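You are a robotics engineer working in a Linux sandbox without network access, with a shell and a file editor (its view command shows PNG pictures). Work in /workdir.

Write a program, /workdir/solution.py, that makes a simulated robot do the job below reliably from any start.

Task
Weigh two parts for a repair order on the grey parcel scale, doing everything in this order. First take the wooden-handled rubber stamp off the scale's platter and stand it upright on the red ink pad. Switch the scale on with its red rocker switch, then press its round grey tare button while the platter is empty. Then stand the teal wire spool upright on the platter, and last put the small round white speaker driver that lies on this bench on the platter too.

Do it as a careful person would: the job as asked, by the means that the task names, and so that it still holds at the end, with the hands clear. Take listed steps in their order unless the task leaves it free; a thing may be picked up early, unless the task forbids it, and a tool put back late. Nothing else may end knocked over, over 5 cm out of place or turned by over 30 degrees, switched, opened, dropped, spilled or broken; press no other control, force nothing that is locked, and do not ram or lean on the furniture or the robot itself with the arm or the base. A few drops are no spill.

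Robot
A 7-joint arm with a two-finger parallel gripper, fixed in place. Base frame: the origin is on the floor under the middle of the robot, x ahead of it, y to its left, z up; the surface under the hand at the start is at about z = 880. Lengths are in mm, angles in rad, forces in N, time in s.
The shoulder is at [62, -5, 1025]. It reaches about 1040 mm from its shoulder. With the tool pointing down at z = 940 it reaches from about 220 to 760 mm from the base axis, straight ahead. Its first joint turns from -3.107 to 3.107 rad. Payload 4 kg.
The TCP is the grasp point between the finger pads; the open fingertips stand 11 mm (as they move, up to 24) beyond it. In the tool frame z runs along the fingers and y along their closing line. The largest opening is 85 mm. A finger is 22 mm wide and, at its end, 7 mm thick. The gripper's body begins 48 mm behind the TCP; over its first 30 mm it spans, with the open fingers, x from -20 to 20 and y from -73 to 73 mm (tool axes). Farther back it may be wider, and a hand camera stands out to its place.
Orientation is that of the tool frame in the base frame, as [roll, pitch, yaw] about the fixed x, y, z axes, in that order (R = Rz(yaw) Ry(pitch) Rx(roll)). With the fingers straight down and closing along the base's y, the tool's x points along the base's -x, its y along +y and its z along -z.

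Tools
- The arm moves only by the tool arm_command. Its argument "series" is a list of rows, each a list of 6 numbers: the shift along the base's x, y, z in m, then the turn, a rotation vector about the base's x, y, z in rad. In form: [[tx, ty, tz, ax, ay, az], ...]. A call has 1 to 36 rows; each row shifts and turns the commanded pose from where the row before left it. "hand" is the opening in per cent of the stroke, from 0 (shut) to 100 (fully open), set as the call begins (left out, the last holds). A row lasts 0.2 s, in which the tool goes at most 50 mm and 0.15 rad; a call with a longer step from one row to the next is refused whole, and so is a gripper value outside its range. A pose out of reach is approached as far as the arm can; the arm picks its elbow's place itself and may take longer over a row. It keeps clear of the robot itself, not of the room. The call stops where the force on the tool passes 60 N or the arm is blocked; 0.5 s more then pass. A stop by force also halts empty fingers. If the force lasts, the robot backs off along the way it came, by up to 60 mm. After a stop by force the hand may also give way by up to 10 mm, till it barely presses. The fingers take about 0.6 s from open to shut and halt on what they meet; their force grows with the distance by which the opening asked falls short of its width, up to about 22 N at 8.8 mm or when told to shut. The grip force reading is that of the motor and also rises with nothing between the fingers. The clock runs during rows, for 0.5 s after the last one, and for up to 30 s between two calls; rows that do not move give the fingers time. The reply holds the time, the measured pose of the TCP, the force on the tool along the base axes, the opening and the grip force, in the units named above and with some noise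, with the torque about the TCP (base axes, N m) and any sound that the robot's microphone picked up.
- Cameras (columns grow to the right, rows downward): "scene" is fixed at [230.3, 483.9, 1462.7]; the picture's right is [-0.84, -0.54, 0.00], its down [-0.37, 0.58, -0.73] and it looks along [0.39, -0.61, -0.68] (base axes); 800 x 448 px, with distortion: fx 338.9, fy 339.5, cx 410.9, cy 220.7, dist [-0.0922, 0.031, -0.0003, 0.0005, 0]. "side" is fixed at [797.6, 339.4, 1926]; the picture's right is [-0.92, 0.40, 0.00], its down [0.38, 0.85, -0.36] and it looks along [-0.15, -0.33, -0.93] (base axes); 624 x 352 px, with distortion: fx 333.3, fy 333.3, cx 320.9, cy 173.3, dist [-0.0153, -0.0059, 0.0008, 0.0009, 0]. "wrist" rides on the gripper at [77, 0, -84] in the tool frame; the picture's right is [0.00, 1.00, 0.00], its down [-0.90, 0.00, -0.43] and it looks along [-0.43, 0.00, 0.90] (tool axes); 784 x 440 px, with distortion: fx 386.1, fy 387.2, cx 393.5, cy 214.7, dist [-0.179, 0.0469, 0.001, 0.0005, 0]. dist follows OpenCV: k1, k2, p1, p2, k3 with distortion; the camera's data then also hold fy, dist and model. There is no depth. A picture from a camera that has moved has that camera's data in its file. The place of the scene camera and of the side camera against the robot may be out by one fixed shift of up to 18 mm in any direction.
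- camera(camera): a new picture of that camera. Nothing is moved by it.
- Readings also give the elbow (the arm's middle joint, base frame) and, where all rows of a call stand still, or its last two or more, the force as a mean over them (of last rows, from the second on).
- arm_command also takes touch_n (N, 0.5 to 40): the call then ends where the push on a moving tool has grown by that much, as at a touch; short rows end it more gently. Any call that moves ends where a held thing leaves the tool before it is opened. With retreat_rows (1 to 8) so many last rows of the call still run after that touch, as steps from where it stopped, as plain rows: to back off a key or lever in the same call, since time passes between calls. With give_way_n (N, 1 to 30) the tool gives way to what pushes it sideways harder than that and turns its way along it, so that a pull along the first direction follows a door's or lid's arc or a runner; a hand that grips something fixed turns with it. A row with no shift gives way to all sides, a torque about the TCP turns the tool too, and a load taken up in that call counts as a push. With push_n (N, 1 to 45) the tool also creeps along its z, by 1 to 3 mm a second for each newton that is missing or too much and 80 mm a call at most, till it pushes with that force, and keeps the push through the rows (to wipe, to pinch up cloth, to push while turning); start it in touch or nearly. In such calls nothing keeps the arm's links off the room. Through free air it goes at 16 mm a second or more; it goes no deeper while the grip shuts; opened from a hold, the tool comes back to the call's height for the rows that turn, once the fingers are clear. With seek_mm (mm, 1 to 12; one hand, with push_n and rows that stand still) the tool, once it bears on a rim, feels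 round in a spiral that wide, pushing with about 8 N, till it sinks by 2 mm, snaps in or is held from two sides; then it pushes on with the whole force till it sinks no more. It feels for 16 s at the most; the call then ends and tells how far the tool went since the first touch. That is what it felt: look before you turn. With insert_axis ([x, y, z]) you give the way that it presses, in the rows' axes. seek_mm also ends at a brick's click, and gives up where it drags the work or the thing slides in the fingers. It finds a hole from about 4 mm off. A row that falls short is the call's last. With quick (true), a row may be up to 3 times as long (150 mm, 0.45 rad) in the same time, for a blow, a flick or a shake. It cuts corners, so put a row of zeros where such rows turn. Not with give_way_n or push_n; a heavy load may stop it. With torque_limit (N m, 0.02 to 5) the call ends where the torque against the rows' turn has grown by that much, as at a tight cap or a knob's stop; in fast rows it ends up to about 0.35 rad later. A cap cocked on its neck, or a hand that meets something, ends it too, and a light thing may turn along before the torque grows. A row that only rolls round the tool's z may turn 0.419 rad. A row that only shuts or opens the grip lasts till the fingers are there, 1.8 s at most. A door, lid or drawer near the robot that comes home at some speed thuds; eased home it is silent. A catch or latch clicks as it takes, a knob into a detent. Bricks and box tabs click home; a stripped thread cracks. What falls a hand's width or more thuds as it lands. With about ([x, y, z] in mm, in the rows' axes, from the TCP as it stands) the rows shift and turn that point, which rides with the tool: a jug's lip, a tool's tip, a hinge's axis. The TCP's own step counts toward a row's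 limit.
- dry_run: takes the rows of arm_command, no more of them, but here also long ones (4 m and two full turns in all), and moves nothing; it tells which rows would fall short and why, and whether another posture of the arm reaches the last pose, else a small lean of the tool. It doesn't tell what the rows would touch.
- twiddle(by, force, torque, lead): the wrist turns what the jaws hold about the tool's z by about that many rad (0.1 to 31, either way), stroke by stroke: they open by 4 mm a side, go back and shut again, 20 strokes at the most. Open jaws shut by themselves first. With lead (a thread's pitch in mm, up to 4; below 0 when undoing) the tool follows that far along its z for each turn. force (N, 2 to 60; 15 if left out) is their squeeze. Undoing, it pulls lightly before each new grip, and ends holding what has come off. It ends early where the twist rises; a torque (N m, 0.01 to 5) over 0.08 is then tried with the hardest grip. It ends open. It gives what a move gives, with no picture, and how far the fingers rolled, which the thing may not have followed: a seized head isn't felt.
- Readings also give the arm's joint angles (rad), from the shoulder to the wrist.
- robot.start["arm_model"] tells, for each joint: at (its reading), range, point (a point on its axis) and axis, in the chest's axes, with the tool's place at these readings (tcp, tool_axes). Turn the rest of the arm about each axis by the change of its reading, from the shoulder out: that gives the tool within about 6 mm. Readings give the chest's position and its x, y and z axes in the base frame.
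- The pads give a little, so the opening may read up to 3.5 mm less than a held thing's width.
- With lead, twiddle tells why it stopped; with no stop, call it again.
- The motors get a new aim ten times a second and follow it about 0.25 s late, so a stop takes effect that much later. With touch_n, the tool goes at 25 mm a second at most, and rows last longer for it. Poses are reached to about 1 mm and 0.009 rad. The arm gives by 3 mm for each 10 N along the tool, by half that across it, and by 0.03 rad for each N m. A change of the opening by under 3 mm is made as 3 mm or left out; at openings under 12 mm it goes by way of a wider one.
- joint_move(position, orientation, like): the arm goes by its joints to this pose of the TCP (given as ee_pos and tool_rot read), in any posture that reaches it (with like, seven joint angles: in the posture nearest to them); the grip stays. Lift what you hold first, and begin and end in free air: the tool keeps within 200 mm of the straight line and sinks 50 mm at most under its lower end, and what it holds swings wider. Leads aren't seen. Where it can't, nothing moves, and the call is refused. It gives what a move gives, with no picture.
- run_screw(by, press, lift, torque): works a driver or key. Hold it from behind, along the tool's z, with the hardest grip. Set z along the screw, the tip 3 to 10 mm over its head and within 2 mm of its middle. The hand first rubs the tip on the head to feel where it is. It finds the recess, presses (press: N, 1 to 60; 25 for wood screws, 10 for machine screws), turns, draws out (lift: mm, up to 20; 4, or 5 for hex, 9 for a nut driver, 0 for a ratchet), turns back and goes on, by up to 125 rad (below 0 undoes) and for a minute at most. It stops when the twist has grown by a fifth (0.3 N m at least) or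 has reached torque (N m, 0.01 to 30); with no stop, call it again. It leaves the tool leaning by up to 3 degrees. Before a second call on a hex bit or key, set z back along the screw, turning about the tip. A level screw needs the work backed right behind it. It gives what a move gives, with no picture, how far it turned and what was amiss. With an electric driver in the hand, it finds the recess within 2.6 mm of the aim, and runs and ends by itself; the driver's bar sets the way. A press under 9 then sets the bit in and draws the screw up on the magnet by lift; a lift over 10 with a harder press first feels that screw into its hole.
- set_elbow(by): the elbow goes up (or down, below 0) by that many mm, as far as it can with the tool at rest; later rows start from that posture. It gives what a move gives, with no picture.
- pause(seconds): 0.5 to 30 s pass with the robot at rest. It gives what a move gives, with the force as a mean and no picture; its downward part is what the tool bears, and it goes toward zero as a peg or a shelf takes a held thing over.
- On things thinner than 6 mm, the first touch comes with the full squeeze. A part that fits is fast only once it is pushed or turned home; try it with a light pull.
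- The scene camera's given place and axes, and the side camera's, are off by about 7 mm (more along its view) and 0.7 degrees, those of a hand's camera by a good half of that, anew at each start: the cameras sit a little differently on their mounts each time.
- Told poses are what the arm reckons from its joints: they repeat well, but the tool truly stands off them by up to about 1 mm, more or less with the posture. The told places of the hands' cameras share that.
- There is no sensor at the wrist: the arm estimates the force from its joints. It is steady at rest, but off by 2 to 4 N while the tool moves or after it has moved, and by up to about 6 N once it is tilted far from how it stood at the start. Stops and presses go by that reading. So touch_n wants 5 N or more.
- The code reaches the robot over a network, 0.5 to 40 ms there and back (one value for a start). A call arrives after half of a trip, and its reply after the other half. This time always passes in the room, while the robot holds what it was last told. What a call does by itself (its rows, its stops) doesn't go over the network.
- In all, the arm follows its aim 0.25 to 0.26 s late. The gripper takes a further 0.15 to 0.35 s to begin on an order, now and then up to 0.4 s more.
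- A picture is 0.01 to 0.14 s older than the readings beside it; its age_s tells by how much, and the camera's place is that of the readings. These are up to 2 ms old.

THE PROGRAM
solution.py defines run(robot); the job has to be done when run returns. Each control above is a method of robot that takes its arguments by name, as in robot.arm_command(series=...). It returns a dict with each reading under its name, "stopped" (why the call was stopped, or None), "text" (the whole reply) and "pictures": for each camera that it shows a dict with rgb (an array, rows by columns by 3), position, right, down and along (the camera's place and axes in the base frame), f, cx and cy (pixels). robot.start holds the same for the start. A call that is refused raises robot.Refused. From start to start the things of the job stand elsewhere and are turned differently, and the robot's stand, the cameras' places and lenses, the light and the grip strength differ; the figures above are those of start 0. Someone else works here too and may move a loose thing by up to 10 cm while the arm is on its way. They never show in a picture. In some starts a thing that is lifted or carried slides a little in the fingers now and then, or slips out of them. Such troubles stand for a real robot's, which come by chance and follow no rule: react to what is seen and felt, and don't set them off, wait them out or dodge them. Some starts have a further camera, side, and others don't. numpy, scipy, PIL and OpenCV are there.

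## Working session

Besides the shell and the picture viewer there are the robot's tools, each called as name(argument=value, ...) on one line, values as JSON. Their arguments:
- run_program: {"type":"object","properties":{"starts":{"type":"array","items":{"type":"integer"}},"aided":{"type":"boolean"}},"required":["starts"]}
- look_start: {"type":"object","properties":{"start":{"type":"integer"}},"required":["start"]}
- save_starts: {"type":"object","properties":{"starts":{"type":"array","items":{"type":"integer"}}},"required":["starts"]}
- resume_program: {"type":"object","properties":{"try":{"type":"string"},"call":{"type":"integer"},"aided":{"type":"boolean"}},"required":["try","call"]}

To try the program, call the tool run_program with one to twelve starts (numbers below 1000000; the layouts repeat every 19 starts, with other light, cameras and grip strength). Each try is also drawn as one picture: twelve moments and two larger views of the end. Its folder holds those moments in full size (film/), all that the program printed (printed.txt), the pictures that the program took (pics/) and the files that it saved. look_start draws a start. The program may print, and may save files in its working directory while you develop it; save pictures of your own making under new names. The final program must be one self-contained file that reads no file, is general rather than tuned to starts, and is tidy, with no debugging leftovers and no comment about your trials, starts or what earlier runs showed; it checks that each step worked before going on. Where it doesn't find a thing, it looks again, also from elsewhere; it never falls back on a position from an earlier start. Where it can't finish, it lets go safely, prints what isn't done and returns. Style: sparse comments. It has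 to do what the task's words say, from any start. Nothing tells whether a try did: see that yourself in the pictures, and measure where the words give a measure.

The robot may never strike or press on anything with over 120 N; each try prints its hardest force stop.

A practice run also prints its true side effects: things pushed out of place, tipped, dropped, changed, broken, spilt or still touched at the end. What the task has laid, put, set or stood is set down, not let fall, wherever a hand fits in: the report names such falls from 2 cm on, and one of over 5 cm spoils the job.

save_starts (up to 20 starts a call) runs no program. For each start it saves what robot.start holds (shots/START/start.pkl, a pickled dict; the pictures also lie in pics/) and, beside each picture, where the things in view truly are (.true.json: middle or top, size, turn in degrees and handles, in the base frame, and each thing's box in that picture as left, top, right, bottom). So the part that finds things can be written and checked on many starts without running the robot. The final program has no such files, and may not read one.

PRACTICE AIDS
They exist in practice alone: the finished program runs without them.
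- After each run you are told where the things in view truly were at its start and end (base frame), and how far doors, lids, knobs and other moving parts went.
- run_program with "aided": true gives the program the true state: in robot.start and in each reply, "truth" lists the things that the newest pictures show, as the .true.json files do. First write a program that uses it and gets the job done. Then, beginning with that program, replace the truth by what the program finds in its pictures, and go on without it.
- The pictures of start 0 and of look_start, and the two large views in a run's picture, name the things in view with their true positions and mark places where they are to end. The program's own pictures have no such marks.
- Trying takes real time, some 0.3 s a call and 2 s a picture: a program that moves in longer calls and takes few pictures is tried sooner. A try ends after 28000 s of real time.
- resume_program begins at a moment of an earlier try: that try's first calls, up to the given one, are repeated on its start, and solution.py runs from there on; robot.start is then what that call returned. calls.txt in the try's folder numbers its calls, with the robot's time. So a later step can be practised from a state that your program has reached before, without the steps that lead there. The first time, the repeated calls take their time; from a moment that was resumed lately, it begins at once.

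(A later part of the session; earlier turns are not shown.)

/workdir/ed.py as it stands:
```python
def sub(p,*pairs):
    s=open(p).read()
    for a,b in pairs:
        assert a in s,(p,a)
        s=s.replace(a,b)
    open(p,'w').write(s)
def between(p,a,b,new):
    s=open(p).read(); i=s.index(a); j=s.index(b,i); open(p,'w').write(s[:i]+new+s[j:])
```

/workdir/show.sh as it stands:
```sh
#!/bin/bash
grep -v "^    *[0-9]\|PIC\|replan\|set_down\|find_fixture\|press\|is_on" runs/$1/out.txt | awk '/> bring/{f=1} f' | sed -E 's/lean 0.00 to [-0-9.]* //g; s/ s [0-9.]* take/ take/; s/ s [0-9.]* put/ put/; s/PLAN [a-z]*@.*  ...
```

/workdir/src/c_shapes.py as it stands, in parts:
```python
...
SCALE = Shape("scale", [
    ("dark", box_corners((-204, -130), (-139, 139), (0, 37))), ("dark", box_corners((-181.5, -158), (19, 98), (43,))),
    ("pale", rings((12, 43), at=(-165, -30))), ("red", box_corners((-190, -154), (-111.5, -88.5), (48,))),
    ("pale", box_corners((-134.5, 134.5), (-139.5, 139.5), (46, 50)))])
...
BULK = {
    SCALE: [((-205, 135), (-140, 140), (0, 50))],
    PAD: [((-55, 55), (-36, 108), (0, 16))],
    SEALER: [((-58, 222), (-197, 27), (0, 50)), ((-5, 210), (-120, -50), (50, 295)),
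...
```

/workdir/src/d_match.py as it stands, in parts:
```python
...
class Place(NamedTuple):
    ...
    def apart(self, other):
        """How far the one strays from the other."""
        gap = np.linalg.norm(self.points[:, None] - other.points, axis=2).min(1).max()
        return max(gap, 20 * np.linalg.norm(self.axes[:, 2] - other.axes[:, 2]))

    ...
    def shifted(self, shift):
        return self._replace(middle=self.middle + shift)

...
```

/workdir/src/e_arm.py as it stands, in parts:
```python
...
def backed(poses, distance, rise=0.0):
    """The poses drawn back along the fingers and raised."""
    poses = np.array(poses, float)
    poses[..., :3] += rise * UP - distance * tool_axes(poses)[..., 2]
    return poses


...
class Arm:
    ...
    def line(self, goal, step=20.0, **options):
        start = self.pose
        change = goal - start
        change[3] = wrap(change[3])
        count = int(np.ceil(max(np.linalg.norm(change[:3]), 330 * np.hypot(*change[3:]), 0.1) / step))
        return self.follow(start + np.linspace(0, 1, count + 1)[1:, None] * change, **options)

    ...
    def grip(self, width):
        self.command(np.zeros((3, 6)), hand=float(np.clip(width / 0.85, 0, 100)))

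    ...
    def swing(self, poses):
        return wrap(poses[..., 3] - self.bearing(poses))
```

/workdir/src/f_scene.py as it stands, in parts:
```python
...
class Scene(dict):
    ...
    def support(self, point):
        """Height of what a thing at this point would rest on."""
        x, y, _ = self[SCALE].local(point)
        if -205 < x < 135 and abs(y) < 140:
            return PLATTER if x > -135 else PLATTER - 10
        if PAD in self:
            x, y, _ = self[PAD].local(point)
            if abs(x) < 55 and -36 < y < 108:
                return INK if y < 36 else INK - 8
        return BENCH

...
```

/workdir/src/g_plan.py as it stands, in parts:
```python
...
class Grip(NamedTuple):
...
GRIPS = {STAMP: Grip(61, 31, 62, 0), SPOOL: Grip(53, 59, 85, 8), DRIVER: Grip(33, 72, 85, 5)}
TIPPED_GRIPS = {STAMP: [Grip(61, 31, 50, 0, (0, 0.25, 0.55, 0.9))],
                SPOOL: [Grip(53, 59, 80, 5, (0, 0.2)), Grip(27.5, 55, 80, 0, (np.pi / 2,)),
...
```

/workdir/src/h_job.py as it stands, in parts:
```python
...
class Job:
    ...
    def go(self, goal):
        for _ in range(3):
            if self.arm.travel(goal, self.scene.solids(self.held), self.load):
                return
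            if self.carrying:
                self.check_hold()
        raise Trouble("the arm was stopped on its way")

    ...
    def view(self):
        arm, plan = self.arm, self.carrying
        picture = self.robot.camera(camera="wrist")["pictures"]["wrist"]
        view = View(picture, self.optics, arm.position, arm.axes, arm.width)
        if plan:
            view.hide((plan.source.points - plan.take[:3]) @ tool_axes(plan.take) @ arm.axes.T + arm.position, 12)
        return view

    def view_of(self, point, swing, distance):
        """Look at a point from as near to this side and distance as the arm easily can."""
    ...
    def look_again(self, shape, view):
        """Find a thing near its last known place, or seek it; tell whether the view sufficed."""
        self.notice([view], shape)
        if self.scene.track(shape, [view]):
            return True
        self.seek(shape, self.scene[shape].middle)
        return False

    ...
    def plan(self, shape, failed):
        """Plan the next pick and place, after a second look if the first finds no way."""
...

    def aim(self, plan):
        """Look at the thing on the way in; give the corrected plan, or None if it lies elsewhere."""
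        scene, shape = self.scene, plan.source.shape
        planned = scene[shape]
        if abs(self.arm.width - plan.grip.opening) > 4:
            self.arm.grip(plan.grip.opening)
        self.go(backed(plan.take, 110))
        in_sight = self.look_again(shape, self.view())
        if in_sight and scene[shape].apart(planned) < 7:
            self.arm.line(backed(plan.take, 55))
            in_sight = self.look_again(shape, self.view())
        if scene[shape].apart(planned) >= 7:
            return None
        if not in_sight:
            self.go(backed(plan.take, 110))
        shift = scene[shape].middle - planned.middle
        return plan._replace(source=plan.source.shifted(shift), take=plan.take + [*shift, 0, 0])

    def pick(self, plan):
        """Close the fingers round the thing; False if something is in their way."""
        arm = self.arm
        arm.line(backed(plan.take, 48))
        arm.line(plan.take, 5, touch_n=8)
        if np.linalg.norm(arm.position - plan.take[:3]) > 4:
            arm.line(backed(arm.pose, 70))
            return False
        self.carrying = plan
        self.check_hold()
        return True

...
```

View /workdir/start0/pics/000_scene.png

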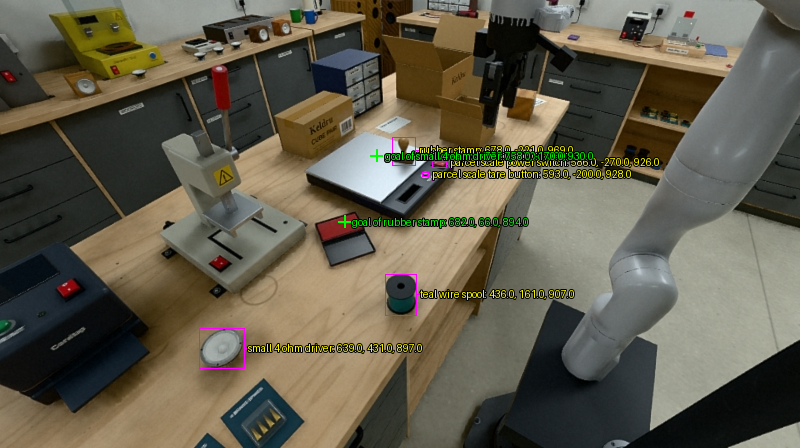

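```bash
cd /workdir; ls runs | tail -8; ls runs/013_start6 runs/013_start6/film; ./show.sh 013_start6 200 | tail -20; cat lg.py t_tip.py t_plan.py t_plan2.py
```

```text
011_start7
011_start8
012_start1
012_start9
013_start5
013_start6
013_start7
013_start8
runs/013_start6:
cal.npy
calls.txt
film
film.png
log.pkl
out.txt
pics
printed.txt
solution.py

runs/013_start6/film:
00_0s.png
01_8s.png
02_19s.png
03_25s.png
04_32s.png
05_55s.png
06_66s.png
07_76s.png
08_85s.png
09_93s.png
10_114s.png
11_114s.png
> bring stamp
< plan stamp [0] = take [703 -181 991 0.35 0.25] -> stamp@[426 150 933] yaw 1.97 put [426 150 955 -0.4 0.25] (0.5s)
< track stamp@[702 -182 969] yaw 2.74 s 0.56
< track stamp@[702 -181 969] yaw 2.74 s 0.56
DROPPED stamp [583 -147 1029 1.13 -1.07]
  TRUE 14 rubber stamp [527 -145 936] tilt 89
< seek stamp@[529 -145 935] lean 1.57 to 1.79 yaw -2.92 s 0.53
< seek stamp@[528 -145 935] lean 1.57 to 1.81 yaw -2.90 s 0.49
> withdraw
import sys,pickle,cv2,numpy as np
# usage: lg.py run H idx...
L=pickle.load(open(f'runs/{sys.argv[1]}/log.pkl','rb')); H=int(sys.argv[2]); ims=[]
for a in sys.argv[3:]:
    i,_,b=a.partition(':'); im=list(L[int(i)]['pictures'].values())[0]['rgb'][...,::-1]
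    if b:
        x0,y0,x1,y1=map(int,b.split(',')); im=im[y0:y1,x0:x1]
    s=H/im.shape[0]; im=cv2.resize(im,None,fx=s,fy=s,interpolation=cv2.INTER_CUBIC if s>1 else cv2.INTER_AREA)[:H].copy()
    cv2.putText(im,i,(5,20),0,0.7,(0,255,255),2); ims.append(im)
rows=[];cur=[];w=0
for im in ims:
    if w+im.shape[1]>1700 and cur: rows.append(np.hstack(cur));cur=[];w=0
    cur.append(im);w+=im.shape[1]
rows.append(np.hstack(cur)); W=max(r.shape[1] for r in rows)
cv2.imwrite('v/a.png',np.vstack([np.pad(r,((0,0),(0,W-r.shape[1]),(0,0))) for r in rows]))
from dv import *
# usage: run shape idx... : find near truth, show overlay
def scene_from(L):
    sc=Scene()
    for s,p,Rm in true_places(alltr(L[:12])).values(): sc[s]=Place(s,p+Rm@s.middle,Rm)
    return sc
N={'stamp':(STAMP,'rubber stamp'),'spool':(SPOOL,'teal wire spool'),'driver':(DRIVER,'small 4 ohm driver')}
rows=[]
for arg in sys.argv[1:]:
    run,name,idx=arg.split(':'); L,o,V=survey(run); sc=scene_from(L); s,n=N[name]; ims=[]
    for group in idx.split(','):
        I=[int(i) for i in group.split('+')]; vs=[mkview(L[i],o) for i in I]; t=tr(L[I[0]]).get(n) or tr(L[I[-1]])[n]
        p=sc.find(s,vs,around(np.array(t['centre']),140),0.1)
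        print(run,name,group,t['centre'],t['tilt'],'->',p and (p.middle,round(np.degrees(p.lean)),round(p.score,2)))
        if p: ims+=[crop_fit(v,[p],65,out=260) for v in vs]
    rows+=ims
rows+=[rows[0]*0]*(-len(rows)%6)
cv2.imwrite('v/a.png',np.vstack([np.hstack(rows[i:i+6]) for i in range(0,len(rows),6)]))
from dv import *
class R: pass
r=R(); r.start=pickle.load(open('shots/0/start.pkl','rb')); arm=Arm(r)
def scene_of(run):
    sc=Scene()
    for s,p,Rm in true_places(alltr(load(run)[:12])).values(): sc[s]=Place(s,p+Rm@s.middle,Rm)
    return sc
if __name__=='__main__':
  for run in RUNS:
    sc=scene_of(run); pl=Planner(arm,sc); out=[]
    for s in (STAMP,SPOOL,DRIVER):
        t=time.time(); p=pl.plan(s,[]); sc[s]=p.target; out.append('%s %s %s z%.0f %.1fs'%(s.name,np.array([arm.swing(p.take),p.take[4]]),np.array([arm.swing(p.put),p.put[4]]),p.target.foot[2],time.time()-t))
    print(run[4:],*out)
from t_plan import *
from multiprocessing import Pool
def righted(p,a): return p.turned(rot(a*np.array([np.sin(p.toward),-np.cos(p.toward),0])))
def job(k):
    rng=np.random.default_rng(k); run=RUNS[k%12]; sc=scene_of(run); pl=Planner(arm,sc)
    s=(STAMP,SPOOL,DRIVER,STAMP)[(k//12)%4]
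    home=sc[PAD].point((0,0,14)) if s is STAMP else sc[SCALE].point((-20,0,50))
    if s is not STAMP: sc[STAMP]=Place(STAMP,home,sc[PAD].axes).set_on(sc[PAD].point((0,0,14)))
    if s is DRIVER: sc[SPOOL]=sc[SPOOL].set_on(sc[SCALE].point((-20,-50,50)))
    while 1:
        xy=sc[s].middle+rng.uniform(0,1)*(home-sc[s].middle)+rng.normal(0,25,3)
        ti=rng.choice(len(s.tipped),p={'stamp':[.7,.15,.15],'spool':[1],'driver':[.75,.25]}[s.name])
        p=Place(s,xy,rz(rng.uniform(0,7))@s.tipped[ti]).set_on(at_height(xy,sc.support(xy)))
        if distance_to(p.points+4*UP,sc.solids(s)).min()>0: break
    sc[s]=p; out=[]; t=time.time()
    for i in range(4):
        try: q=pl.plan(s,[])
        except Trouble:
            out+=['takes %d gap %.0f'%(sum(len(pl.takes(sc[s],*g,[])[0]) for g in pl.grasps(sc[s])),min(distance_to(sc[s].points*[1,1,0]+[0,0,1000],[np.r_[b[:2],1000,b[3:5],900,b[6:]]]).min() for b in sc.solids(s) if b[2]+b[5]>sc[s].foot[2]+3)),'FAIL']; break
        out.append('(%.1f %.2f>%.1f %.2f l%.1f z%.0f)'%(arm.swing(q.take),q.take[4],arm.swing(q.put),q.put[4],q.target.lean,q.target.foot[2]))
        sc[s]=q.target
        if 0.01<q.target.lean<0.45: sc[s]=righted(q.target,q.target.lean).set_on(q.target.foot)
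        if s is DRIVER and 1.2<q.target.lean<2: sc[s]=righted(q.target,q.target.lean-1.03).set_on(q.target.foot)
        if sc.is_home(s): break
    else: out.append('LOOP')
    return k,s.name,p.foot.round(),round(p.lean,2),round(wrap(p.toward-arm.bearing(p.middle)),1),out,round(time.time()-t)
with Pool(2) as p: R=p.map(job,eval(sys.argv[1]),1)
import collections
print(collections.Counter((r[1],r[5][-1] if r[5][-1] in('FAIL','LOOP') else len(r[5])) for r in R)); print('tmax',max(r[-1] for r in R))
for r in R:
    if r[5][-1] in('FAIL','LOOP') or len(r[5])>2: print(*r)
```

```bash
cd /workdir; python - <<'E'
from ed import *
sub('src/c_shapes.py',("    SCALE: [((-205, 135), (-140, 140), (0, 50))],\n",
"""    SCALE: [((-137, 135), (-140, 140), (0, 50)), ((-205, -137), (-140, 140), (0, 41)),
            ((-194, -150), (-115, -85), (0, 53)), ((-180, -150), (-45, -15), (0, 53))],
"""))
sub('src/f_scene.py',("PLATTER - 10","PLATTER - 9"))
between('src/h_job.py',"    def aim(self, plan):","    def pick(self",'''    def aim(self, plan):
        """Look at the thing on the way in; give the corrected plan, or None if it lies elsewhere."""
        arm, scene, shape = self.arm, self.scene, plan.source.shape
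        planned, lined_up = scene[shape], False
        if abs(arm.width - plan.grip.opening) > 4:
            arm.grip(plan.grip.opening)
        if plan.tipped:
            self.look_again(shape, self.view_of(planned.middle, arm.swing(plan.take), 110))
        else:
            self.go(backed(plan.take, 110))
            if self.look_again(shape, self.view()) and scene[shape].apart(planned) < 7:
                arm.line(backed(plan.take, 55))
                lined_up = self.look_again(shape, self.view())
        if scene[shape].apart(planned) >= 7:
            return None
        if not lined_up:
            self.go(backed(plan.take, 110))
        shift = scene[shape].middle - planned.middle
        return plan._replace(source=plan.source.shifted(shift), take=plan.take + [*shift, 0, 0])

''')
E
./show.sh 013_start5 190 | head -70
```

```text
> bring stamp
< plan stamp [0] = take [780 -256 991 -0.59 0.45] -> stamp@[681 58 933] yaw 2.13 put [681 58 955 0.31 0.45] (0.4s)
< track stamp@[780 -256 969] yaw 1.23 s 0.61
< track stamp@[780 -256 969] yaw 1.23 s 0.62
DROPPED stamp [710 -69 1023 0.72 1.44]
  TRUE 14 rubber stamp [755 -6.0 896] tilt 89
< seek stamp@[755 -5.0 895] lean 1.57 to 1.23 yaw 2.80 s 0.46
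< plan stamp [0] = take [762 15 909 -1.01 0.4] -> stamp@[620 -286 945] lean 1.57 to 2.67 yaw -2.04 put [600 -276 959 0.43 0.4] (0.8s)
< track stamp@[755 -5.2 895] lean 1.57 to 1.23 yaw 2.80 s 0.44
< track stamp@[755 -4.8 895] lean 1.57 to 1.23 yaw 2.80 s 0.46
< plan stamp [1] = take [762 15 909 2.13 -0.3] -> stamp@[620 -286 945] lean 1.57 to 2.67 yaw -2.04 put [600 -276 959 3.57 -0.3] (0.9s)
  TRUE 18 rubber stamp [757 -7.0 896] tilt 89
< track stamp@[746 9.1 895] lean 1.57 to 1.27 yaw 2.84 s 0.31
< plan stamp [1] = take [753 30 908 0.37 0.15] -> stamp@[620 -181 945] lean 1.57 to 2.83 yaw -1.88 put [599 -174 958 1.93 0.15] (0.7s)
< track stamp@[757 -5.9 895] lean 1.57 to 1.23 yaw 2.80 s 0.42
< plan stamp [1] = take [764 14 909 2.13 -0.3] -> stamp@[620 -286 945] lean 1.57 to 2.67 yaw -2.04 put [600 -276 959 3.57 -0.3] (0.8s)
< track stamp@[746 9.1 895] lean 1.57 to 1.27 yaw 2.84 s 0.32
< plan stamp [1] = take [753 30 908 0.37 0.15] -> stamp@[620 -181 945] lean 1.57 to 2.83 yaw -1.88 put [599 -174 958 1.93 0.15] (0.7s)
< track stamp@[757 -6.2 895] lean 1.57 to 1.23 yaw 2.80 s 0.41
< plan stamp [1] = take [765 14 909 2.13 -0.3] -> stamp@[620 -286 945] lean 1.57 to 2.67 yaw -2.04 put [600 -276 959 3.57 -0.3] (0.8s)
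< track stamp@[756 -6.0 895] lean 1.57 to 1.23 yaw 2.80 s 0.35
< track stamp@[756 -7.3 895] lean 1.57 to 1.23 yaw 2.80 s 0.37
< plan stamp [2] = take [763 13 908 0.33 0.15] -> stamp@[620 -181 945] lean 1.57 to 2.83 yaw -1.88 put [599 -174 958 1.93 0.15] (0.7s)
  TRUE 24 rubber stamp [758 -8.0 896] tilt 89
< track stamp@[758 -6.8 895] lean 1.57 to 1.23 yaw 2.80 s 0.42
< track stamp@[758 -6.5 895] lean 1.57 to 1.23 yaw 2.80 s 0.32
  TRUE 26 rubber stamp [618 -192 1009] tilt 89
  TRUE 27 rubber stamp [620 -191 946] tilt 89
< track stamp@[618 -190 945] lean 1.57 to 2.64 yaw -2.07 s 0.47
< is_home stamp = False (0.0s)
< plan stamp [2] = take [599 -179 958 -0.5 0.7] -> stamp@[680 58 933] yaw 2.14 put [669 51 955 3.71 -0.87] (2.1s)
< track stamp@[620 -190 945] lean 1.57 to 2.64 yaw -2.07 s 0.49
< track stamp@[620 -190 945] lean 1.57 to 2.64 yaw -2.07 s 0.51
  TRUE 30 rubber stamp [681 58 997] tilt 1
  TRUE 31 rubber stamp [684 60 933] tilt 0
< track stamp@[683 60 933] yaw 2.16 s 0.49
< is_home stamp = True (0.0s)
> bring spool
< plan spool [0] = take [532 357 925 0.65 0.25] -> spool@[665 -287 957] yaw -1.18 put [667 -288 975 5.75 0.25] (0.8s)
< track spool@[532 356 907] yaw 0.00 s 0.78
  TRUE 36 teal wire spool [549 302 907] tilt 0
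< track spool@[548 302 907] yaw 0.00 s 0.60
< plan spool [0] = take [549 303 925 0.68 0.25] -> spool@[665 -287 957] yaw -1.18 put [667 -288 975 5.78 0.25] (0.9s)
< track spool@[548 302 907] yaw 0.00 s 0.77
< track spool@[548 302 907] yaw 0.00 s 0.74
DROPPED spool [568 275 984 -0.1 1.16]
  TRUE 39 teal wire spool [551 284 910] tilt 90
< seek spool@[549 285 909] lean 1.57 to 2.93 yaw 2.93 s 0.57
< plan spool [0] = take [527 289 905 2.93 -0.55] -> spool@[665 -287 957] yaw -1.39 put [666 -290 980 4.89 1.02] (8.4s)
< track spool NONE
< seek spool@[549 285 909] lean 1.57 to 2.90 yaw 2.90 s 0.54
  TRUE 46 teal wire spool [665 -288 1021] tilt 1
  TRUE 47 teal wire spool [665 -287 957] tilt 0
< track spool@[664 -286 957] yaw 0.00 s 0.68
< is_home spool = True (0.0s)
> bring driver
< plan driver [0] = take [633 423 908 0.64 0.25] -> driver@[665 -182 947] yaw -1.18 put [666 -182 958 5.74 0.25] (0.6s)
< track driver@[631 421 897] yaw 0.00 s 0.64
< track driver@[632 421 897] yaw 0.00 s 0.63
DROPPED driver [593 306 957 -0.12 1.16]
  TRUE 50 small 4 ohm driver [623 299 897] tilt 0
< seek driver@[621 299 897] yaw 0.00 s 0.63
< plan driver [0] = take [622 300 908 0.61 0.25] -> driver@[665 -182 947] yaw -1.18 put [666 -182 958 5.72 0.25] (0.6s)
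< track driver@[622 299 897] yaw 0.00 s 0.65
< track driver@[622 299 897] yaw 0.00 s 0.64
  TRUE 54 small 4 ohm driver [627 295 897] tilt 0
< seek driver@[625 295 897] yaw 0.00 s 0.63
< plan driver [0] = take [626 296 908 0.61 0.25] -> driver@[665 -182 947] yaw -1.18 put [666 -182 958 5.71 0.25] (0.5s)
< track driver@[625 296 897] yaw 0.00 s 0.65
< track driver@[626 296 897] yaw 0.00 s 0.64
```

```bash
cd /workdir; awk '/PIC 16/{f=1} f{print} /PIC 18/{exit}' runs/013_start5/out.txt | cut -c1-260; echo ....; awk '/PIC 52/{f=1} f{print} /PIC 58/{exit}' runs/013_start5/out.txt | cut -c1-260; python lg.py 013_start5 300 16 17 52 53
```

```text
  PIC 16
< track stamp@[755.5, -5.2, 895.5] lean 1.57 to 1.23 yaw 2.80 s 0.44
   118.4 arm 3 {} [752.0, 34.1, 960.2] q [0.4, 0.9, 0.5, 0.8, -0.1, 1.3, -1.1] w 50.4  
  PIC 17
< track stamp@[755.6, -4.8, 895.5] lean 1.57 to 1.23 yaw 2.80 s 0.46
   120.3 arm 1 {} [753.2, 31.7, 952.9] q [0.4, 0.9, 0.5, 0.8, -0.1, 1.3, -1.1] w 50.4  
   123.2 arm 10 {'touch_n': 8} [762.8, 16.5, 915.1] q [0.4, 1.0, 0.5, 0.9, -0.1, 1.2, -1.1] w 50.4 stopped in row 10: the force on the tool changed by as much  
   124.5 arm 4 {} [747.4, 40.5, 979.8] q [0.4, 0.9, 0.5, 0.8, -0.1, 1.3, -1.1] w 50.4  
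< plan stamp [1] = PLAN stamp@[755.6, -4.8, 895.5] lean 1.57 to 1.23 yaw 2.80 s 0.46 take [762.97, 15.89, 909.27, 2.13, -0.3] -> stamp@[620.2, -286.5, 945.5] lean 1.57 to 2.67 yaw -2.04 s 0.46 put [600.57, -276.53, 959.27, 3.57, -0.3] (0.9s)
   132.8 arm 32 {} [746.0, 43.6, 1012.7] q [0.1, 0.9, -0.2, 0.6, 0.4, 1.6, 1.9] w 50.4  
  PIC 18
....
  PIC 52
< track driver@[622.0, 299.6, 897.2] lean 0.00 to 0.00 yaw 0.00 s 0.65
   450.9 arm 3 {} [611.5, 292.3, 961.7] q [0.3, 0.7, -0.3, 1.3, 0.2, 1.0, 0.0] w 84.8  
  PIC 53
< track driver@[622.0, 299.6, 897.2] lean 0.00 to 0.00 yaw 0.00 s 0.64
   452.1 arm 1 {} [613.0, 293.3, 954.9] q [0.3, 0.7, -0.3, 1.3, 0.2, 1.0, 0.0] w 84.8  
   454.7 arm 10 {'touch_n': 8} [622.7, 300.1, 907.7] q [0.3, 0.7, -0.3, 1.3, 0.2, 0.9, -0.0] w 84.8  
   456.7 arm 3 {'hand': 0.0} [622.8, 300.0, 908.7] q [0.3, 0.7, -0.3, 1.3, 0.2, 0.9, -0.0] w 71.6  
   458.1 arm 4 {} [623.0, 300.4, 941.9] q [0.3, 0.7, -0.3, 1.2, 0.2, 1.0, 0.0] w 40.8 stopped in row 4: the held thing left the tool; the commande 
   459.2 arm 3 {'hand': 0.0} [623.2, 300.3, 942.0] q [0.3, 0.7, -0.3, 1.2, 0.2, 1.0, 0.0] w 0.0  
   461.1 arm 3 {'hand': 100.0} [623.2, 300.3, 942.0] q [0.3, 0.7, -0.3, 1.2, 0.2, 1.0, 0.0] w 84.8  
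   462.3 arm 3 {} [610.6, 292.0, 1000.2] q [0.3, 0.6, -0.3, 1.2, 0.2, 1.1, 0.0] w 84.8  
   464.6 arm 8 {} [566.3, 315.4, 1100.9] q [0.7, 0.6, -0.0, 1.0, 0.2, 1.4, -1.0] w 84.8  
  PIC 54
  TRUE 54 small 4 ohm driver [627.0, 295.0, 897.0] tilt 0
   468.2 arm 14 {} [604.2, 244.3, 1101.1] q [0.1, 0.6, -0.5, 1.0, 0.0, 1.4, 0.8] w 84.8  
  PIC 55
< seek driver@[625.6, 295.9, 897.2] lean 0.00 to 0.00 yaw 0.00 s 0.63
< plan driver [0] = PLAN driver@[625.6, 295.9, 897.2] lean 0.00 to 0.00 yaw 0.00 s 0.63 take [626.57, 296.56, 908.16, 0.61, 0.25] -> driver@[665.6, -182.1, 947.2] lean 0.00 to 0.00 yaw -1.18 s 0.63 put [666.6, -182.79, 958.16, 5.71, 0.25] (0.5s)
   472.3 arm 6 {} [605.0, 281.1, 1014.3] q [0.3, 0.6, -0.2, 1.2, 0.1, 1.1, 0.1] w 84.8  
  PIC 56
< track driver@[625.7, 296.4, 897.2] lean 0.00 to 0.00 yaw 0.00 s 0.65
   474.1 arm 3 {} [615.3, 289.1, 961.6] q [0.3, 0.7, -0.2, 1.2, 0.1, 1.0, 0.0] w 84.8  
  PIC 57
< track driver@[626.0, 296.1, 897.2] lean 0.00 to 0.00 yaw 0.00 s 0.64
   475.4 arm 1 {} [616.9, 290.3, 954.9] q [0.3, 0.7, -0.2, 1.2, 0.1, 1.0, 0.0] w 84.8  
   477.9 arm 10 {'touch_n': 8} [626.6, 295.7, 907.3] q [0.4, 0.7, -0.2, 1.3, 0.1, 0.9, 0.0] w 84.8  
   479.7 arm 3 {'hand': 0.0} [627.0, 296.0, 907.9] q [0.4, 0.7, -0.2, 1.3, 0.1, 0.9, 0.0] w 71.2  
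   481.0 arm 4 {} [627.1, 297.0, 943.4] q [0.4, 0.7, -0.2, 1.2, 0.1, 1.0, 0.0] w 71.2  
   489.0 arm 36 {} [620.4, -153.5, 1007.8] q [-0.1, 0.5, 0.1, 1.3, 0.0, 1.1, -0.3] w 71.2  
   489.9 arm 2 {} [620.5, -153.6, 997.4] q [-0.1, 0.5, 0.1, 1.4, 0.0, 1.0, -0.3] w 71.2  
  PIC 58
```

View /workdir/v/a.png

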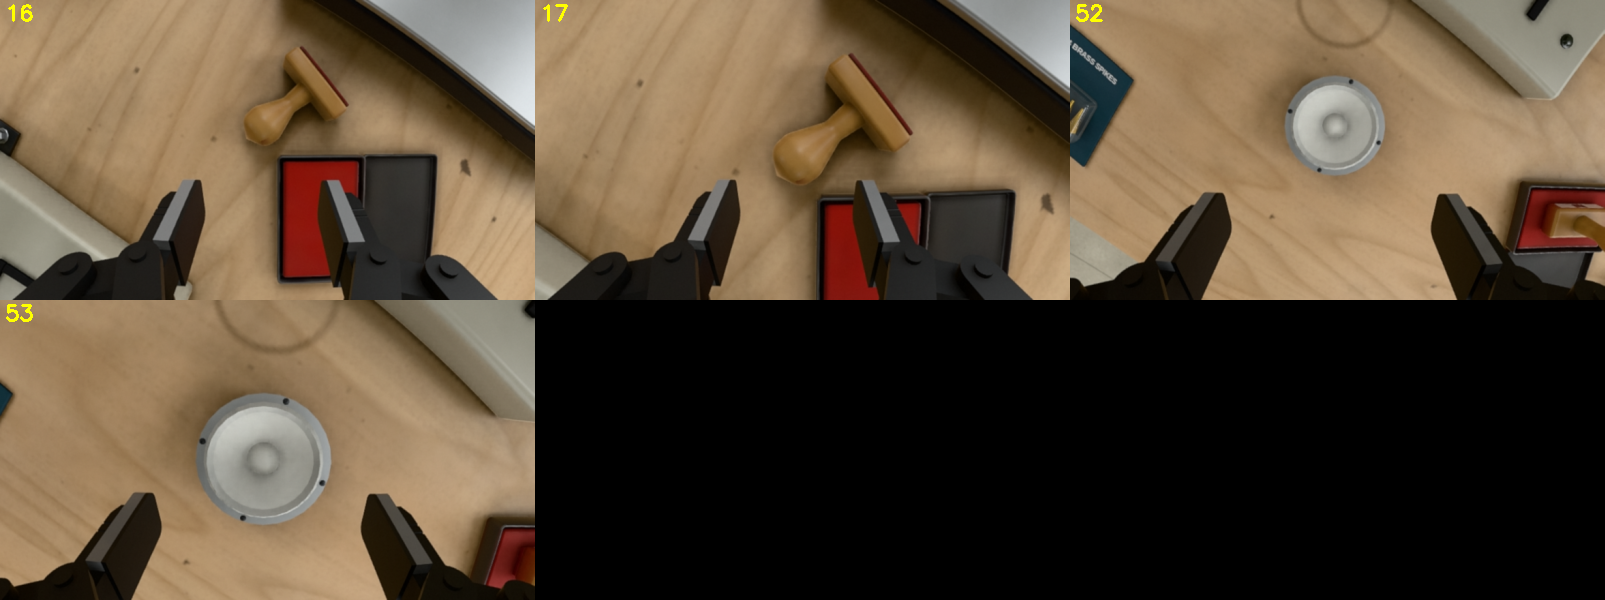

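```bash
cd /workdir; python - <<'E'
from ed import *
sub('src/g_plan.py',("STAMP: [Grip(61, 31, 50, 0, (0, 0.25, 0.55, 0.9))],","STAMP: [Grip(61, 31, 50, 0, (0, 0.25, 0.5)), Grip(63, 31, 62, 0, (0.8,), 8)],"))
E
head -20 dv.py; time python t_plan2.py "range(144)" 2>&1 | cut -c1-220
```

```text
import pickle,sys,time,glob,numpy as np,cv2,os
from dev import load,pic,tile,proj
from scipy.spatial.transform import Rotation
S={}
exec(''.join(open(f).read() for f in sorted(glob.glob('src/[a-w]_*.py'))),S)
globals().update({k:v for k,v in S.items() if not k.startswith('__')})
View.distance=lambda s,p: np.linalg.norm(p-s.position)
def mkview(e,o):
    s=e['state']; return View(pic(e),o,np.array(s['ee_pos']),Rotation.from_euler('xyz',s['tool_rot']).as_matrix(),s['grip_width'])
def survey(run,n=12,cal=True):
    L=load(run); o=Optics(); V=[mkview(e,o) for e in L[:n]]; balance_colours(V,o)
    f=f'runs/{run}/cal.npy'
    if cal and os.path.exists(f):
        o.offset=np.load(f); [v.refresh() for v in V]
    elif cal:
        calibrate_mount(V,o); centre_on_fingers(V,o); np.save(f,o.offset)
    return L,o,V
def tr(e):
    return {t['name']:t for t in e['truth'] if 'top' in t or t['name']!='ink pad'}
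def alltr(L):
Counter({('stamp', 1): 46, ('spool', 1): 28, ('driver', 1): 25, ('stamp', 2): 24, ('driver', 2): 10, ('spool', 2): 7, ('stamp', 'FAIL'): 1, ('driver', 'FAIL'): 1, ('stamp', 3): 1, ('spool', 3): 1})
tmax 14
9 stamp [568. 109. 886.] 1.57 -0.1 ['takes 0 gap -28', 'FAIL'] 0
33 driver [641.  63. 880.] 1.03 0.2 ['takes 0 gap 12', 'FAIL'] 0
49 stamp [ 807. -105.  930.] 1.57 -1.3 ['(-0.8 0.60>-1.1 0.60 l1.6 z930)', '(2.0 -0.25>1.5 -0.25 l1.6 z930)', '(-2.1 -0.55>-1.2 1.02 l0.0 z894)'] 4
110 spool [ 716. -128.  930.] 1.57 0.0 ['(0.2 0.60>-1.4 0.60 l1.6 z930)', '(-0.1 0.55>-1.1 0.55 l1.6 z930)', '(-2.6 -0.30>-1.1 1.27 l0.0 z930)'] 9
real	5m47.037s
user	11m19.699s
sys	0m2.351s
```

```bash
cd /workdir; cat src/[a-w]_*.py src/x_log.py src/x_drop.py > solution.py; python -c "import solution"
```

```text
(no output)
```

run_program(starts=[6,8,10,13,2,4], aided=true)

```text
start 6: the program ran to its end; ended at 207 s after 85 calls; force stops 0; side effects: stamp tipped; stamp was dropped, not set down; rubber stamp was let fall 9 cm into its place; picture: runs/014_start6/film.png
truly, at the start (base frame, mm): rubber stamp middle [701.0, -183.0, 969.0], turned 157.0 degrees; ink pad top [425.0, 150.0, 894.0], turned -68.0 degrees; parcel scale power switch middle [536.0, -220.0, 926.0], turned to -7.0 degrees (shut -7.0, open 7.0); parcel scale tare button middle [543.0, -150.0, 928.0], slid to -0.0 (shut 0.0, open 4.0); teal wire spool middle [411.0, 299.0, 907.0], turned 85.0 degrees; parcel scale platter top [708.0, -120.0, 930.0], turned -90.0 degrees; small 4 ohm driver middle [612.0, 247.0, 897.0], turned -13.0 degrees; ink pad middle [459.0, 163.0, 888.0], turned -68.0 degrees; blister sealer lever middle [771.0, 224.0, 1196.0], turned to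 -0.0 degrees (shut 0.0, open 75.0); spike blister pack middle [450.0, 520.0, 888.0], turned -96.0 degrees; blister sealer ram middle [780.0, 280.0, 1028.0], slid to -0.0 (shut 0.0, open 52.0); blister sealer power switch middle [750.0, 365.0, 926.0], turned to -7.0 degrees (shut -7.0, open 7.0)
truly, at the end (base frame, mm): rubber stamp middle [451.0, 33.0, 896.0], turned 90.0 degrees; ink pad top [425.0, 150.0, 894.0], turned -68.0 degrees; parcel scale power switch middle [536.0, -220.0, 926.0], turned to -7.0 degrees (shut -7.0, open 7.0); parcel scale tare button middle [543.0, -150.0, 928.0], slid to -0.0 (shut 0.0, open 4.0); teal wire spool middle [411.0, 299.0, 907.0], turned 85.0 degrees; parcel scale platter top [708.0, -120.0, 930.0], turned -90.0 degrees; small 4 ohm driver middle [612.0, 247.0, 897.0], turned -13.0 degrees; blister sealer lever middle [771.0, 224.0, 1196.0], turned to -0.0 degrees (shut 0.0, open 75.0); ink pad middle [459.0, 163.0, 888.0], turned -68.0 degrees; blister sealer ram middle [780.0, 280.0, 1028.0], slid to -0.0 (shut 0.0, open 52.0)
truly, parts that move: parcel scale power switch turns from -7 (shut) to 7 (open) degrees: -7 at the start, -7 to -7 on the way, -7 at the end; parcel scale tare button slides from 0 (shut) to 4 (open) mm: -0 at the start, -0 to -0 on the way, -0 at the end; blister sealer lever turns from 0 (shut) to 75 (open) degrees: -0 at the start, -0 to -0 on the way, -0 at the end; blister sealer ram slides from 0 (shut) to 52 (open) mm: -0 at the start, -0 to -0 on the way, -0 at the end; blister sealer power switch turns from -7 (shut) to 7 (open) degrees: -7 at the start, -7 to -7 on the way, -7 at the end; open gift carton left flap turns from 0 (shut) to 150 (open) degrees: 125 at the start, 125 to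 125 on the way, 125 at the end; open gift carton right flap turns from 0 (shut) to 150 (open) degrees: 125 at the start, 125 to 125 on the way, 125 at the end; first row first extras drawer slides from 0 (shut) to 120 (open) mm: 0 at the start, 0 to 0 on the way, 0 at the end
Stopped because the arm has no way to move the stamp. Not done: stand the stamp on the ink pad; switch the scale on; tare the scale; stand the spool on the platter; put the driver on the platter; check the result.

start 8: the program ran to its end; ended at 323 s after 163 calls; force stops 0; side effects: none; picture: runs/014_start8/film.png
truly, at the start (base frame, mm): rubber stamp middle [524.0, -55.0, 969.0], turned -128.0 degrees; ink pad top [427.0, 262.0, 894.0], turned 4.0 degrees; parcel scale power switch middle [399.0, -170.0, 926.0], turned to -7.0 degrees (shut -7.0, open 7.0); parcel scale tare button middle [406.0, -100.0, 928.0], slid to -0.0 (shut 0.0, open 4.0); teal wire spool middle [493.0, 432.0, 907.0], turned -157.0 degrees; parcel scale platter top [571.0, -70.0, 930.0], turned -90.0 degrees; small 4 ohm driver middle [564.0, 204.0, 897.0], turned -61.0 degrees; parcel scale middle [536.0, -70.0, 905.0], turned -90.0 degrees; open gift carton left flap middle [570.0, -354.0, 1022.0], turned to 125.0 degrees (shut 0.0, open 150.0); ink pad middle [425.0, 298.0, 888.0], turned 4.0 degrees
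truly, at the end (base frame, mm): rubber stamp middle [428.0, 260.0, 933.0], turned -176.0 degrees; ink pad top [427.0, 262.0, 894.0], turned 4.0 degrees; parcel scale power switch middle [399.0, -170.0, 926.0], turned to 7.0 degrees (shut -7.0, open 7.0); parcel scale tare button middle [406.0, -100.0, 928.0], slid to -0.0 (shut 0.0, open 4.0); teal wire spool middle [553.0, -120.0, 957.0], turned 117.0 degrees; parcel scale platter top [571.0, -70.0, 930.0], turned -90.0 degrees; small 4 ohm driver middle [553.0, -15.0, 947.0], turned -80.0 degrees; blister sealer lever middle [771.0, 274.0, 1196.0], turned to -0.0 degrees (shut 0.0, open 75.0); ink pad middle [425.0, 298.0, 888.0], turned 4.0 degrees; parcel scale middle [536.0, -70.0, 905.0], turned -90.0 degrees; blister sealer ram middle [780.0, 330.0, 1028.0], slid to -0.0 (shut 0.0, open 52.0)
truly, parts that move: parcel scale power switch turns from -7 (shut) to 7 (open) degrees: -7 at the start, -7 to 7 on the way, 7 at the end; parcel scale tare button slides from 0 (shut) to 4 (open) mm: -0 at the start, -0 to 3.4 on the way, -0 at the end; open gift carton left flap turns from 0 (shut) to 150 (open) degrees: 125 at the start, 125 to 125 on the way, 125 at the end; blister sealer lever turns from 0 (shut) to 75 (open) degrees: -0 at the start, -0 to -0 on the way, -0 at the end; blister sealer ram slides from 0 (shut) to 52 (open) mm: -0 at the start, -0 to -0 on the way, -0 at the end; open gift carton right flap turns from 0 (shut) to 150 (open) degrees: 125 at the start, 125 to 125 on the way, 125 at the end; blister sealer power switch turns from -7 (shut) to 7 (open) degrees: -7 at the start, -7 to -7 on the way, -7 at the end; cards drawer slides from 0 (shut) to 384 (open) mm: 0 at the start, 0 to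 0 on the way, 0 at the end

start 10: the program ran to its end; ended at 336 s after 175 calls; force stops 0; side effects: none; picture: runs/014_start10/film.png
truly, at the start (base frame, mm): rubber stamp middle [658.0, -64.0, 969.0], turned -1.0 degrees; ink pad top [522.0, 326.0, 894.0], turned -170.0 degrees; parcel scale power switch middle [513.0, -84.0, 926.0], turned to -7.0 degrees (shut -7.0, open 7.0); parcel scale tare button middle [520.0, -14.0, 928.0], slid to -0.0 (shut 0.0, open 4.0); teal wire spool middle [405.0, 449.0, 907.0], turned 66.0 degrees; parcel scale platter top [685.0, 16.0, 930.0], turned -90.0 degrees; small 4 ohm driver middle [695.0, 261.0, 897.0], turned 74.0 degrees; ink pad middle [528.0, 290.0, 888.0], turned -170.0 degrees; spike blister pack middle [500.0, 570.0, 888.0], turned -96.0 degrees; blister sealer lever middle [821.0, 274.0, 1196.0], turned to -0.0 degrees (shut 0.0, open 75.0); parcel scale middle [650.0, 16.0, 905.0], turned -90.0 degrees
truly, at the end (base frame, mm): rubber stamp middle [522.0, 327.0, 933.0], turned 13.0 degrees; ink pad top [522.0, 326.0, 894.0], turned -170.0 degrees; parcel scale power switch middle [513.0, -84.0, 926.0], turned to 7.0 degrees (shut -7.0, open 7.0); parcel scale tare button middle [520.0, -14.0, 928.0], slid to -0.0 (shut 0.0, open 4.0); teal wire spool middle [664.0, -36.0, 957.0], turned 21.0 degrees; parcel scale platter top [685.0, 16.0, 930.0], turned -90.0 degrees; small 4 ohm driver middle [664.0, 67.0, 947.0], turned 39.0 degrees; blister sealer lever middle [821.0, 274.0, 1196.0], turned to -0.0 degrees (shut 0.0, open 75.0); parcel scale middle [650.0, 16.0, 905.0], turned -90.0 degrees; ink pad middle [528.0, 290.0, 888.0], turned -170.0 degrees
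truly, parts that move: parcel scale power switch turns from -7 (shut) to 7 (open) degrees: -7 at the start, -7 to 7 on the way, 7 at the end; parcel scale tare button slides from 0 (shut) to 4 (open) mm: -0 at the start, -0 to 3.4 on the way, -0 at the end; blister sealer lever turns from 0 (shut) to 75 (open) degrees: -0 at the start, -0 to -0 on the way, -0 at the end; blister sealer ram slides from 0 (shut) to 52 (open) mm: -0 at the start, -0 to -0 on the way, -0 at the end; open gift carton left flap turns from 0 (shut) to 150 (open) degrees: 125 at the start, 125 to 125 on the way, 125 at the end; open gift carton right flap turns from 0 (shut) to 150 (open) degrees: 125 at the start, 125 to 125 on the way, 125 at the end; blister sealer power switch turns from -7 (shut) to 7 (open) degrees: -7 at the start, -7 to -7 on the way, -7 at the end; cards drawer slides from 0 (shut) to 384 (open) mm: 0 at the start, 0 to 0 on the way, 0 at the end

start 13: the program ran to its end; ended at 361 s after 171 calls; force stops 0; side effects: none; picture: runs/014_start13/film.png
truly, at the start (base frame, mm): rubber stamp middle [769.0, -184.0, 969.0], turned 34.0 degrees; ink pad top [779.0, 18.0, 894.0], turned 26.0 degrees; parcel scale power switch middle [563.0, -301.0, 926.0], turned to -7.0 degrees (shut -7.0, open 7.0); parcel scale tare button middle [570.0, -231.0, 928.0], slid to -0.0 (shut 0.0, open 4.0); teal wire spool middle [510.0, 245.0, 907.0], turned -155.0 degrees; parcel scale platter top [735.0, -201.0, 930.0], turned -90.0 degrees; small 4 ohm driver middle [700.0, 404.0, 897.0], turned 146.0 degrees; open gift carton left flap middle [670.0, -354.0, 1022.0], turned to 125.0 degrees (shut 0.0, open 150.0)
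truly, at the end (base frame, mm): rubber stamp middle [779.0, 16.0, 933.0], turned 26.0 degrees; ink pad top [779.0, 18.0, 894.0], turned 26.0 degrees; parcel scale power switch middle [563.0, -301.0, 926.0], turned to 7.0 degrees (shut -7.0, open 7.0); parcel scale tare button middle [570.0, -231.0, 928.0], slid to -0.0 (shut 0.0, open 4.0); teal wire spool middle [712.0, -253.0, 957.0], turned -12.0 degrees; parcel scale platter top [735.0, -201.0, 930.0], turned -90.0 degrees; small 4 ohm driver middle [713.0, -149.0, 947.0], turned -139.0 degrees; blister sealer lever middle [871.0, 274.0, 1196.0], turned to -0.0 degrees (shut 0.0, open 75.0)
truly, parts that move: parcel scale power switch turns from -7 (shut) to 7 (open) degrees: -7 at the start, -7 to 7 on the way, 7 at the end; parcel scale tare button slides from 0 (shut) to 4 (open) mm: -0 at the start, -0 to 3.4 on the way, -0 at the end; open gift carton left flap turns from 0 (shut) to 150 (open) degrees: 125 at the start, 125 to 125 on the way, 125 at the end; blister sealer lever turns from 0 (shut) to 75 (open) degrees: -0 at the start, -0 to -0 on the way, -0 at the end; blister sealer ram slides from 0 (shut) to 52 (open) mm: -0 at the start, -0 to -0 on the way, -0 at the end; open gift carton right flap turns from 0 (shut) to 150 (open) degrees: 125 at the start, 125 to 125 on the way, 125 at the end; open shipping carton left flap turns from 0 (shut) to 150 (open) degrees: 125.1 at the start, 125.1 to 125.1 on the way, 125.1 at the end; second row first extras drawer slides from 0 (shut) to 120 (open) mm: 0 at the start, 0 to 0 on the way, 0 at the end

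start 2: the program ran to its end; ended at 163 s after 69 calls; force stops 0; side effects: stamp tipped; stamp was dropped, not set down; rubber stamp was let fall 11 cm into its place; picture: runs/014_start2/film.png
truly, at the start (base frame, mm): rubber stamp middle [858.0, -36.0, 969.0], turned -132.0 degrees; ink pad top [447.0, 148.0, 894.0], turned -100.0 degrees; parcel scale power switch middle [602.0, -220.0, 926.0], turned to -7.0 degrees (shut -7.0, open 7.0); parcel scale tare button middle [609.0, -150.0, 928.0], slid to -0.0 (shut 0.0, open 4.0); teal wire spool middle [640.0, 289.0, 907.0], turned 115.0 degrees; parcel scale platter top [774.0, -120.0, 930.0], turned -90.0 degrees; small 4 ohm driver middle [791.0, 467.0, 897.0], turned 109.0 degrees; ink pad middle [483.0, 142.0, 888.0], turned -100.0 degrees; parcel scale middle [739.0, -120.0, 905.0], turned -90.0 degrees; open gift carton left flap middle [620.0, -404.0, 1022.0], turned to 125.0 degrees (shut 0.0, open 150.0)
truly, at the end (base frame, mm): rubber stamp middle [818.0, 130.0, 902.0], turned 58.0 degrees; ink pad top [447.0, 148.0, 894.0], turned -100.0 degrees; parcel scale power switch middle [602.0, -220.0, 926.0], turned to -7.0 degrees (shut -7.0, open 7.0); parcel scale tare button middle [609.0, -150.0, 928.0], slid to -0.0 (shut 0.0, open 4.0); teal wire spool middle [640.0, 289.0, 907.0], turned 115.0 degrees; parcel scale platter top [774.0, -120.0, 930.0], turned -90.0 degrees; small 4 ohm driver middle [791.0, 467.0, 897.0], turned 109.0 degrees; blister sealer lever middle [821.0, 224.0, 1196.0], turned to -0.0 degrees (shut 0.0, open 75.0); ink pad middle [483.0, 142.0, 888.0], turned -100.0 degrees; blister sealer ram middle [830.0, 280.0, 1028.0], slid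 to -0.0 (shut 0.0, open 52.0)
truly, parts that move: parcel scale power switch turns from -7 (shut) to 7 (open) degrees: -7 at the start, -7 to -7 on the way, -7 at the end; parcel scale tare button slides from 0 (shut) to 4 (open) mm: -0 at the start, -0 to -0 on the way, -0 at the end; open gift carton left flap turns from 0 (shut) to 150 (open) degrees: 125 at the start, 125 to 125 on the way, 125 at the end; blister sealer lever turns from 0 (shut) to 75 (open) degrees: -0 at the start, -0 to -0 on the way, -0 at the end; blister sealer ram slides from 0 (shut) to 52 (open) mm: -0 at the start, -0 to -0 on the way, -0 at the end; blister sealer power switch turns from -7 (shut) to 7 (open) degrees: -7 at the start, -7 to -7 on the way, -7 at the end; tag printer power switch turns from -7 (shut) to 7 (open) degrees: -7 at the start, -7 to -7 on the way, -7 at the end; open gift carton right flap turns from 0 (shut) to 150 (open) degrees: 125 at the start, 125 to 125 on the way, 125 at the end
Stopped because the arm has no way to move the stamp. Not done: stand the stamp on the ink pad; switch the scale on; tare the scale; stand the spool on the platter; put the driver on the platter; check the result.

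start 4: the program ran to its end; ended at 345 s after 171 calls; force stops 0; side effects: none; picture: runs/014_start4/film.png
truly, at the start (base frame, mm): rubber stamp middle [753.0, -62.0, 969.0], turned 23.0 degrees; ink pad top [497.0, 261.0, 894.0], turned 102.0 degrees; parcel scale power switch middle [513.0, -90.0, 926.0], turned to -7.0 degrees (shut -7.0, open 7.0); parcel scale tare button middle [520.0, -20.0, 928.0], slid to -0.0 (shut 0.0, open 4.0); teal wire spool middle [624.0, 471.0, 907.0], turned -150.0 degrees; parcel scale platter top [685.0, 10.0, 930.0], turned -90.0 degrees; small 4 ohm driver middle [665.0, 337.0, 897.0], turned -145.0 degrees; open gift carton left flap middle [620.0, -354.0, 1022.0], turned to 125.0 degrees (shut 0.0, open 150.0); parcel scale middle [650.0, 10.0, 905.0], turned -90.0 degrees
truly, at the end (base frame, mm): rubber stamp middle [500.0, 260.0, 933.0], turned -73.0 degrees; ink pad top [497.0, 261.0, 894.0], turned 102.0 degrees; parcel scale power switch middle [513.0, -90.0, 926.0], turned to 7.0 degrees (shut -7.0, open 7.0); parcel scale tare button middle [520.0, -20.0, 928.0], slid to -0.0 (shut 0.0, open 4.0); teal wire spool middle [666.0, -40.0, 957.0], turned 168.0 degrees; parcel scale platter top [685.0, 10.0, 930.0], turned -90.0 degrees; small 4 ohm driver middle [665.0, 66.0, 947.0], turned -115.0 degrees; blister sealer lever middle [821.0, 274.0, 1196.0], turned to -0.0 degrees (shut 0.0, open 75.0); ink pad middle [462.0, 253.0, 888.0], turned 102.0 degrees; parcel scale middle [650.0, 10.0, 905.0], turned -90.0 degrees
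truly, parts that move: parcel scale power switch turns from -7 (shut) to 7 (open) degrees: -7 at the start, -7 to 7 on the way, 7 at the end; parcel scale tare button slides from 0 (shut) to 4 (open) mm: -0 at the start, -0 to 3.3 on the way, -0 at the end; open gift carton left flap turns from 0 (shut) to 150 (open) degrees: 125 at the start, 125 to 125 on the way, 125 at the end; blister sealer lever turns from 0 (shut) to 75 (open) degrees: -0 at the start, -0 to -0 on the way, -0 at the end; blister sealer ram slides from 0 (shut) to 52 (open) mm: -0 at the start, -0 to -0 on the way, -0 at the end; open gift carton right flap turns from 0 (shut) to 150 (open) degrees: 125 at the start, 125 to 125 on the way, 125 at the end; open shipping carton left flap turns from 0 (shut) to 150 (open) degrees: 125.1 at the start, 125.1 to 125.1 on the way, 125.1 at the end; blister sealer power switch turns from -7 (shut) to 7 (open) degrees: -7 at the start, -7 to -7 on the way, -7 at the end
```

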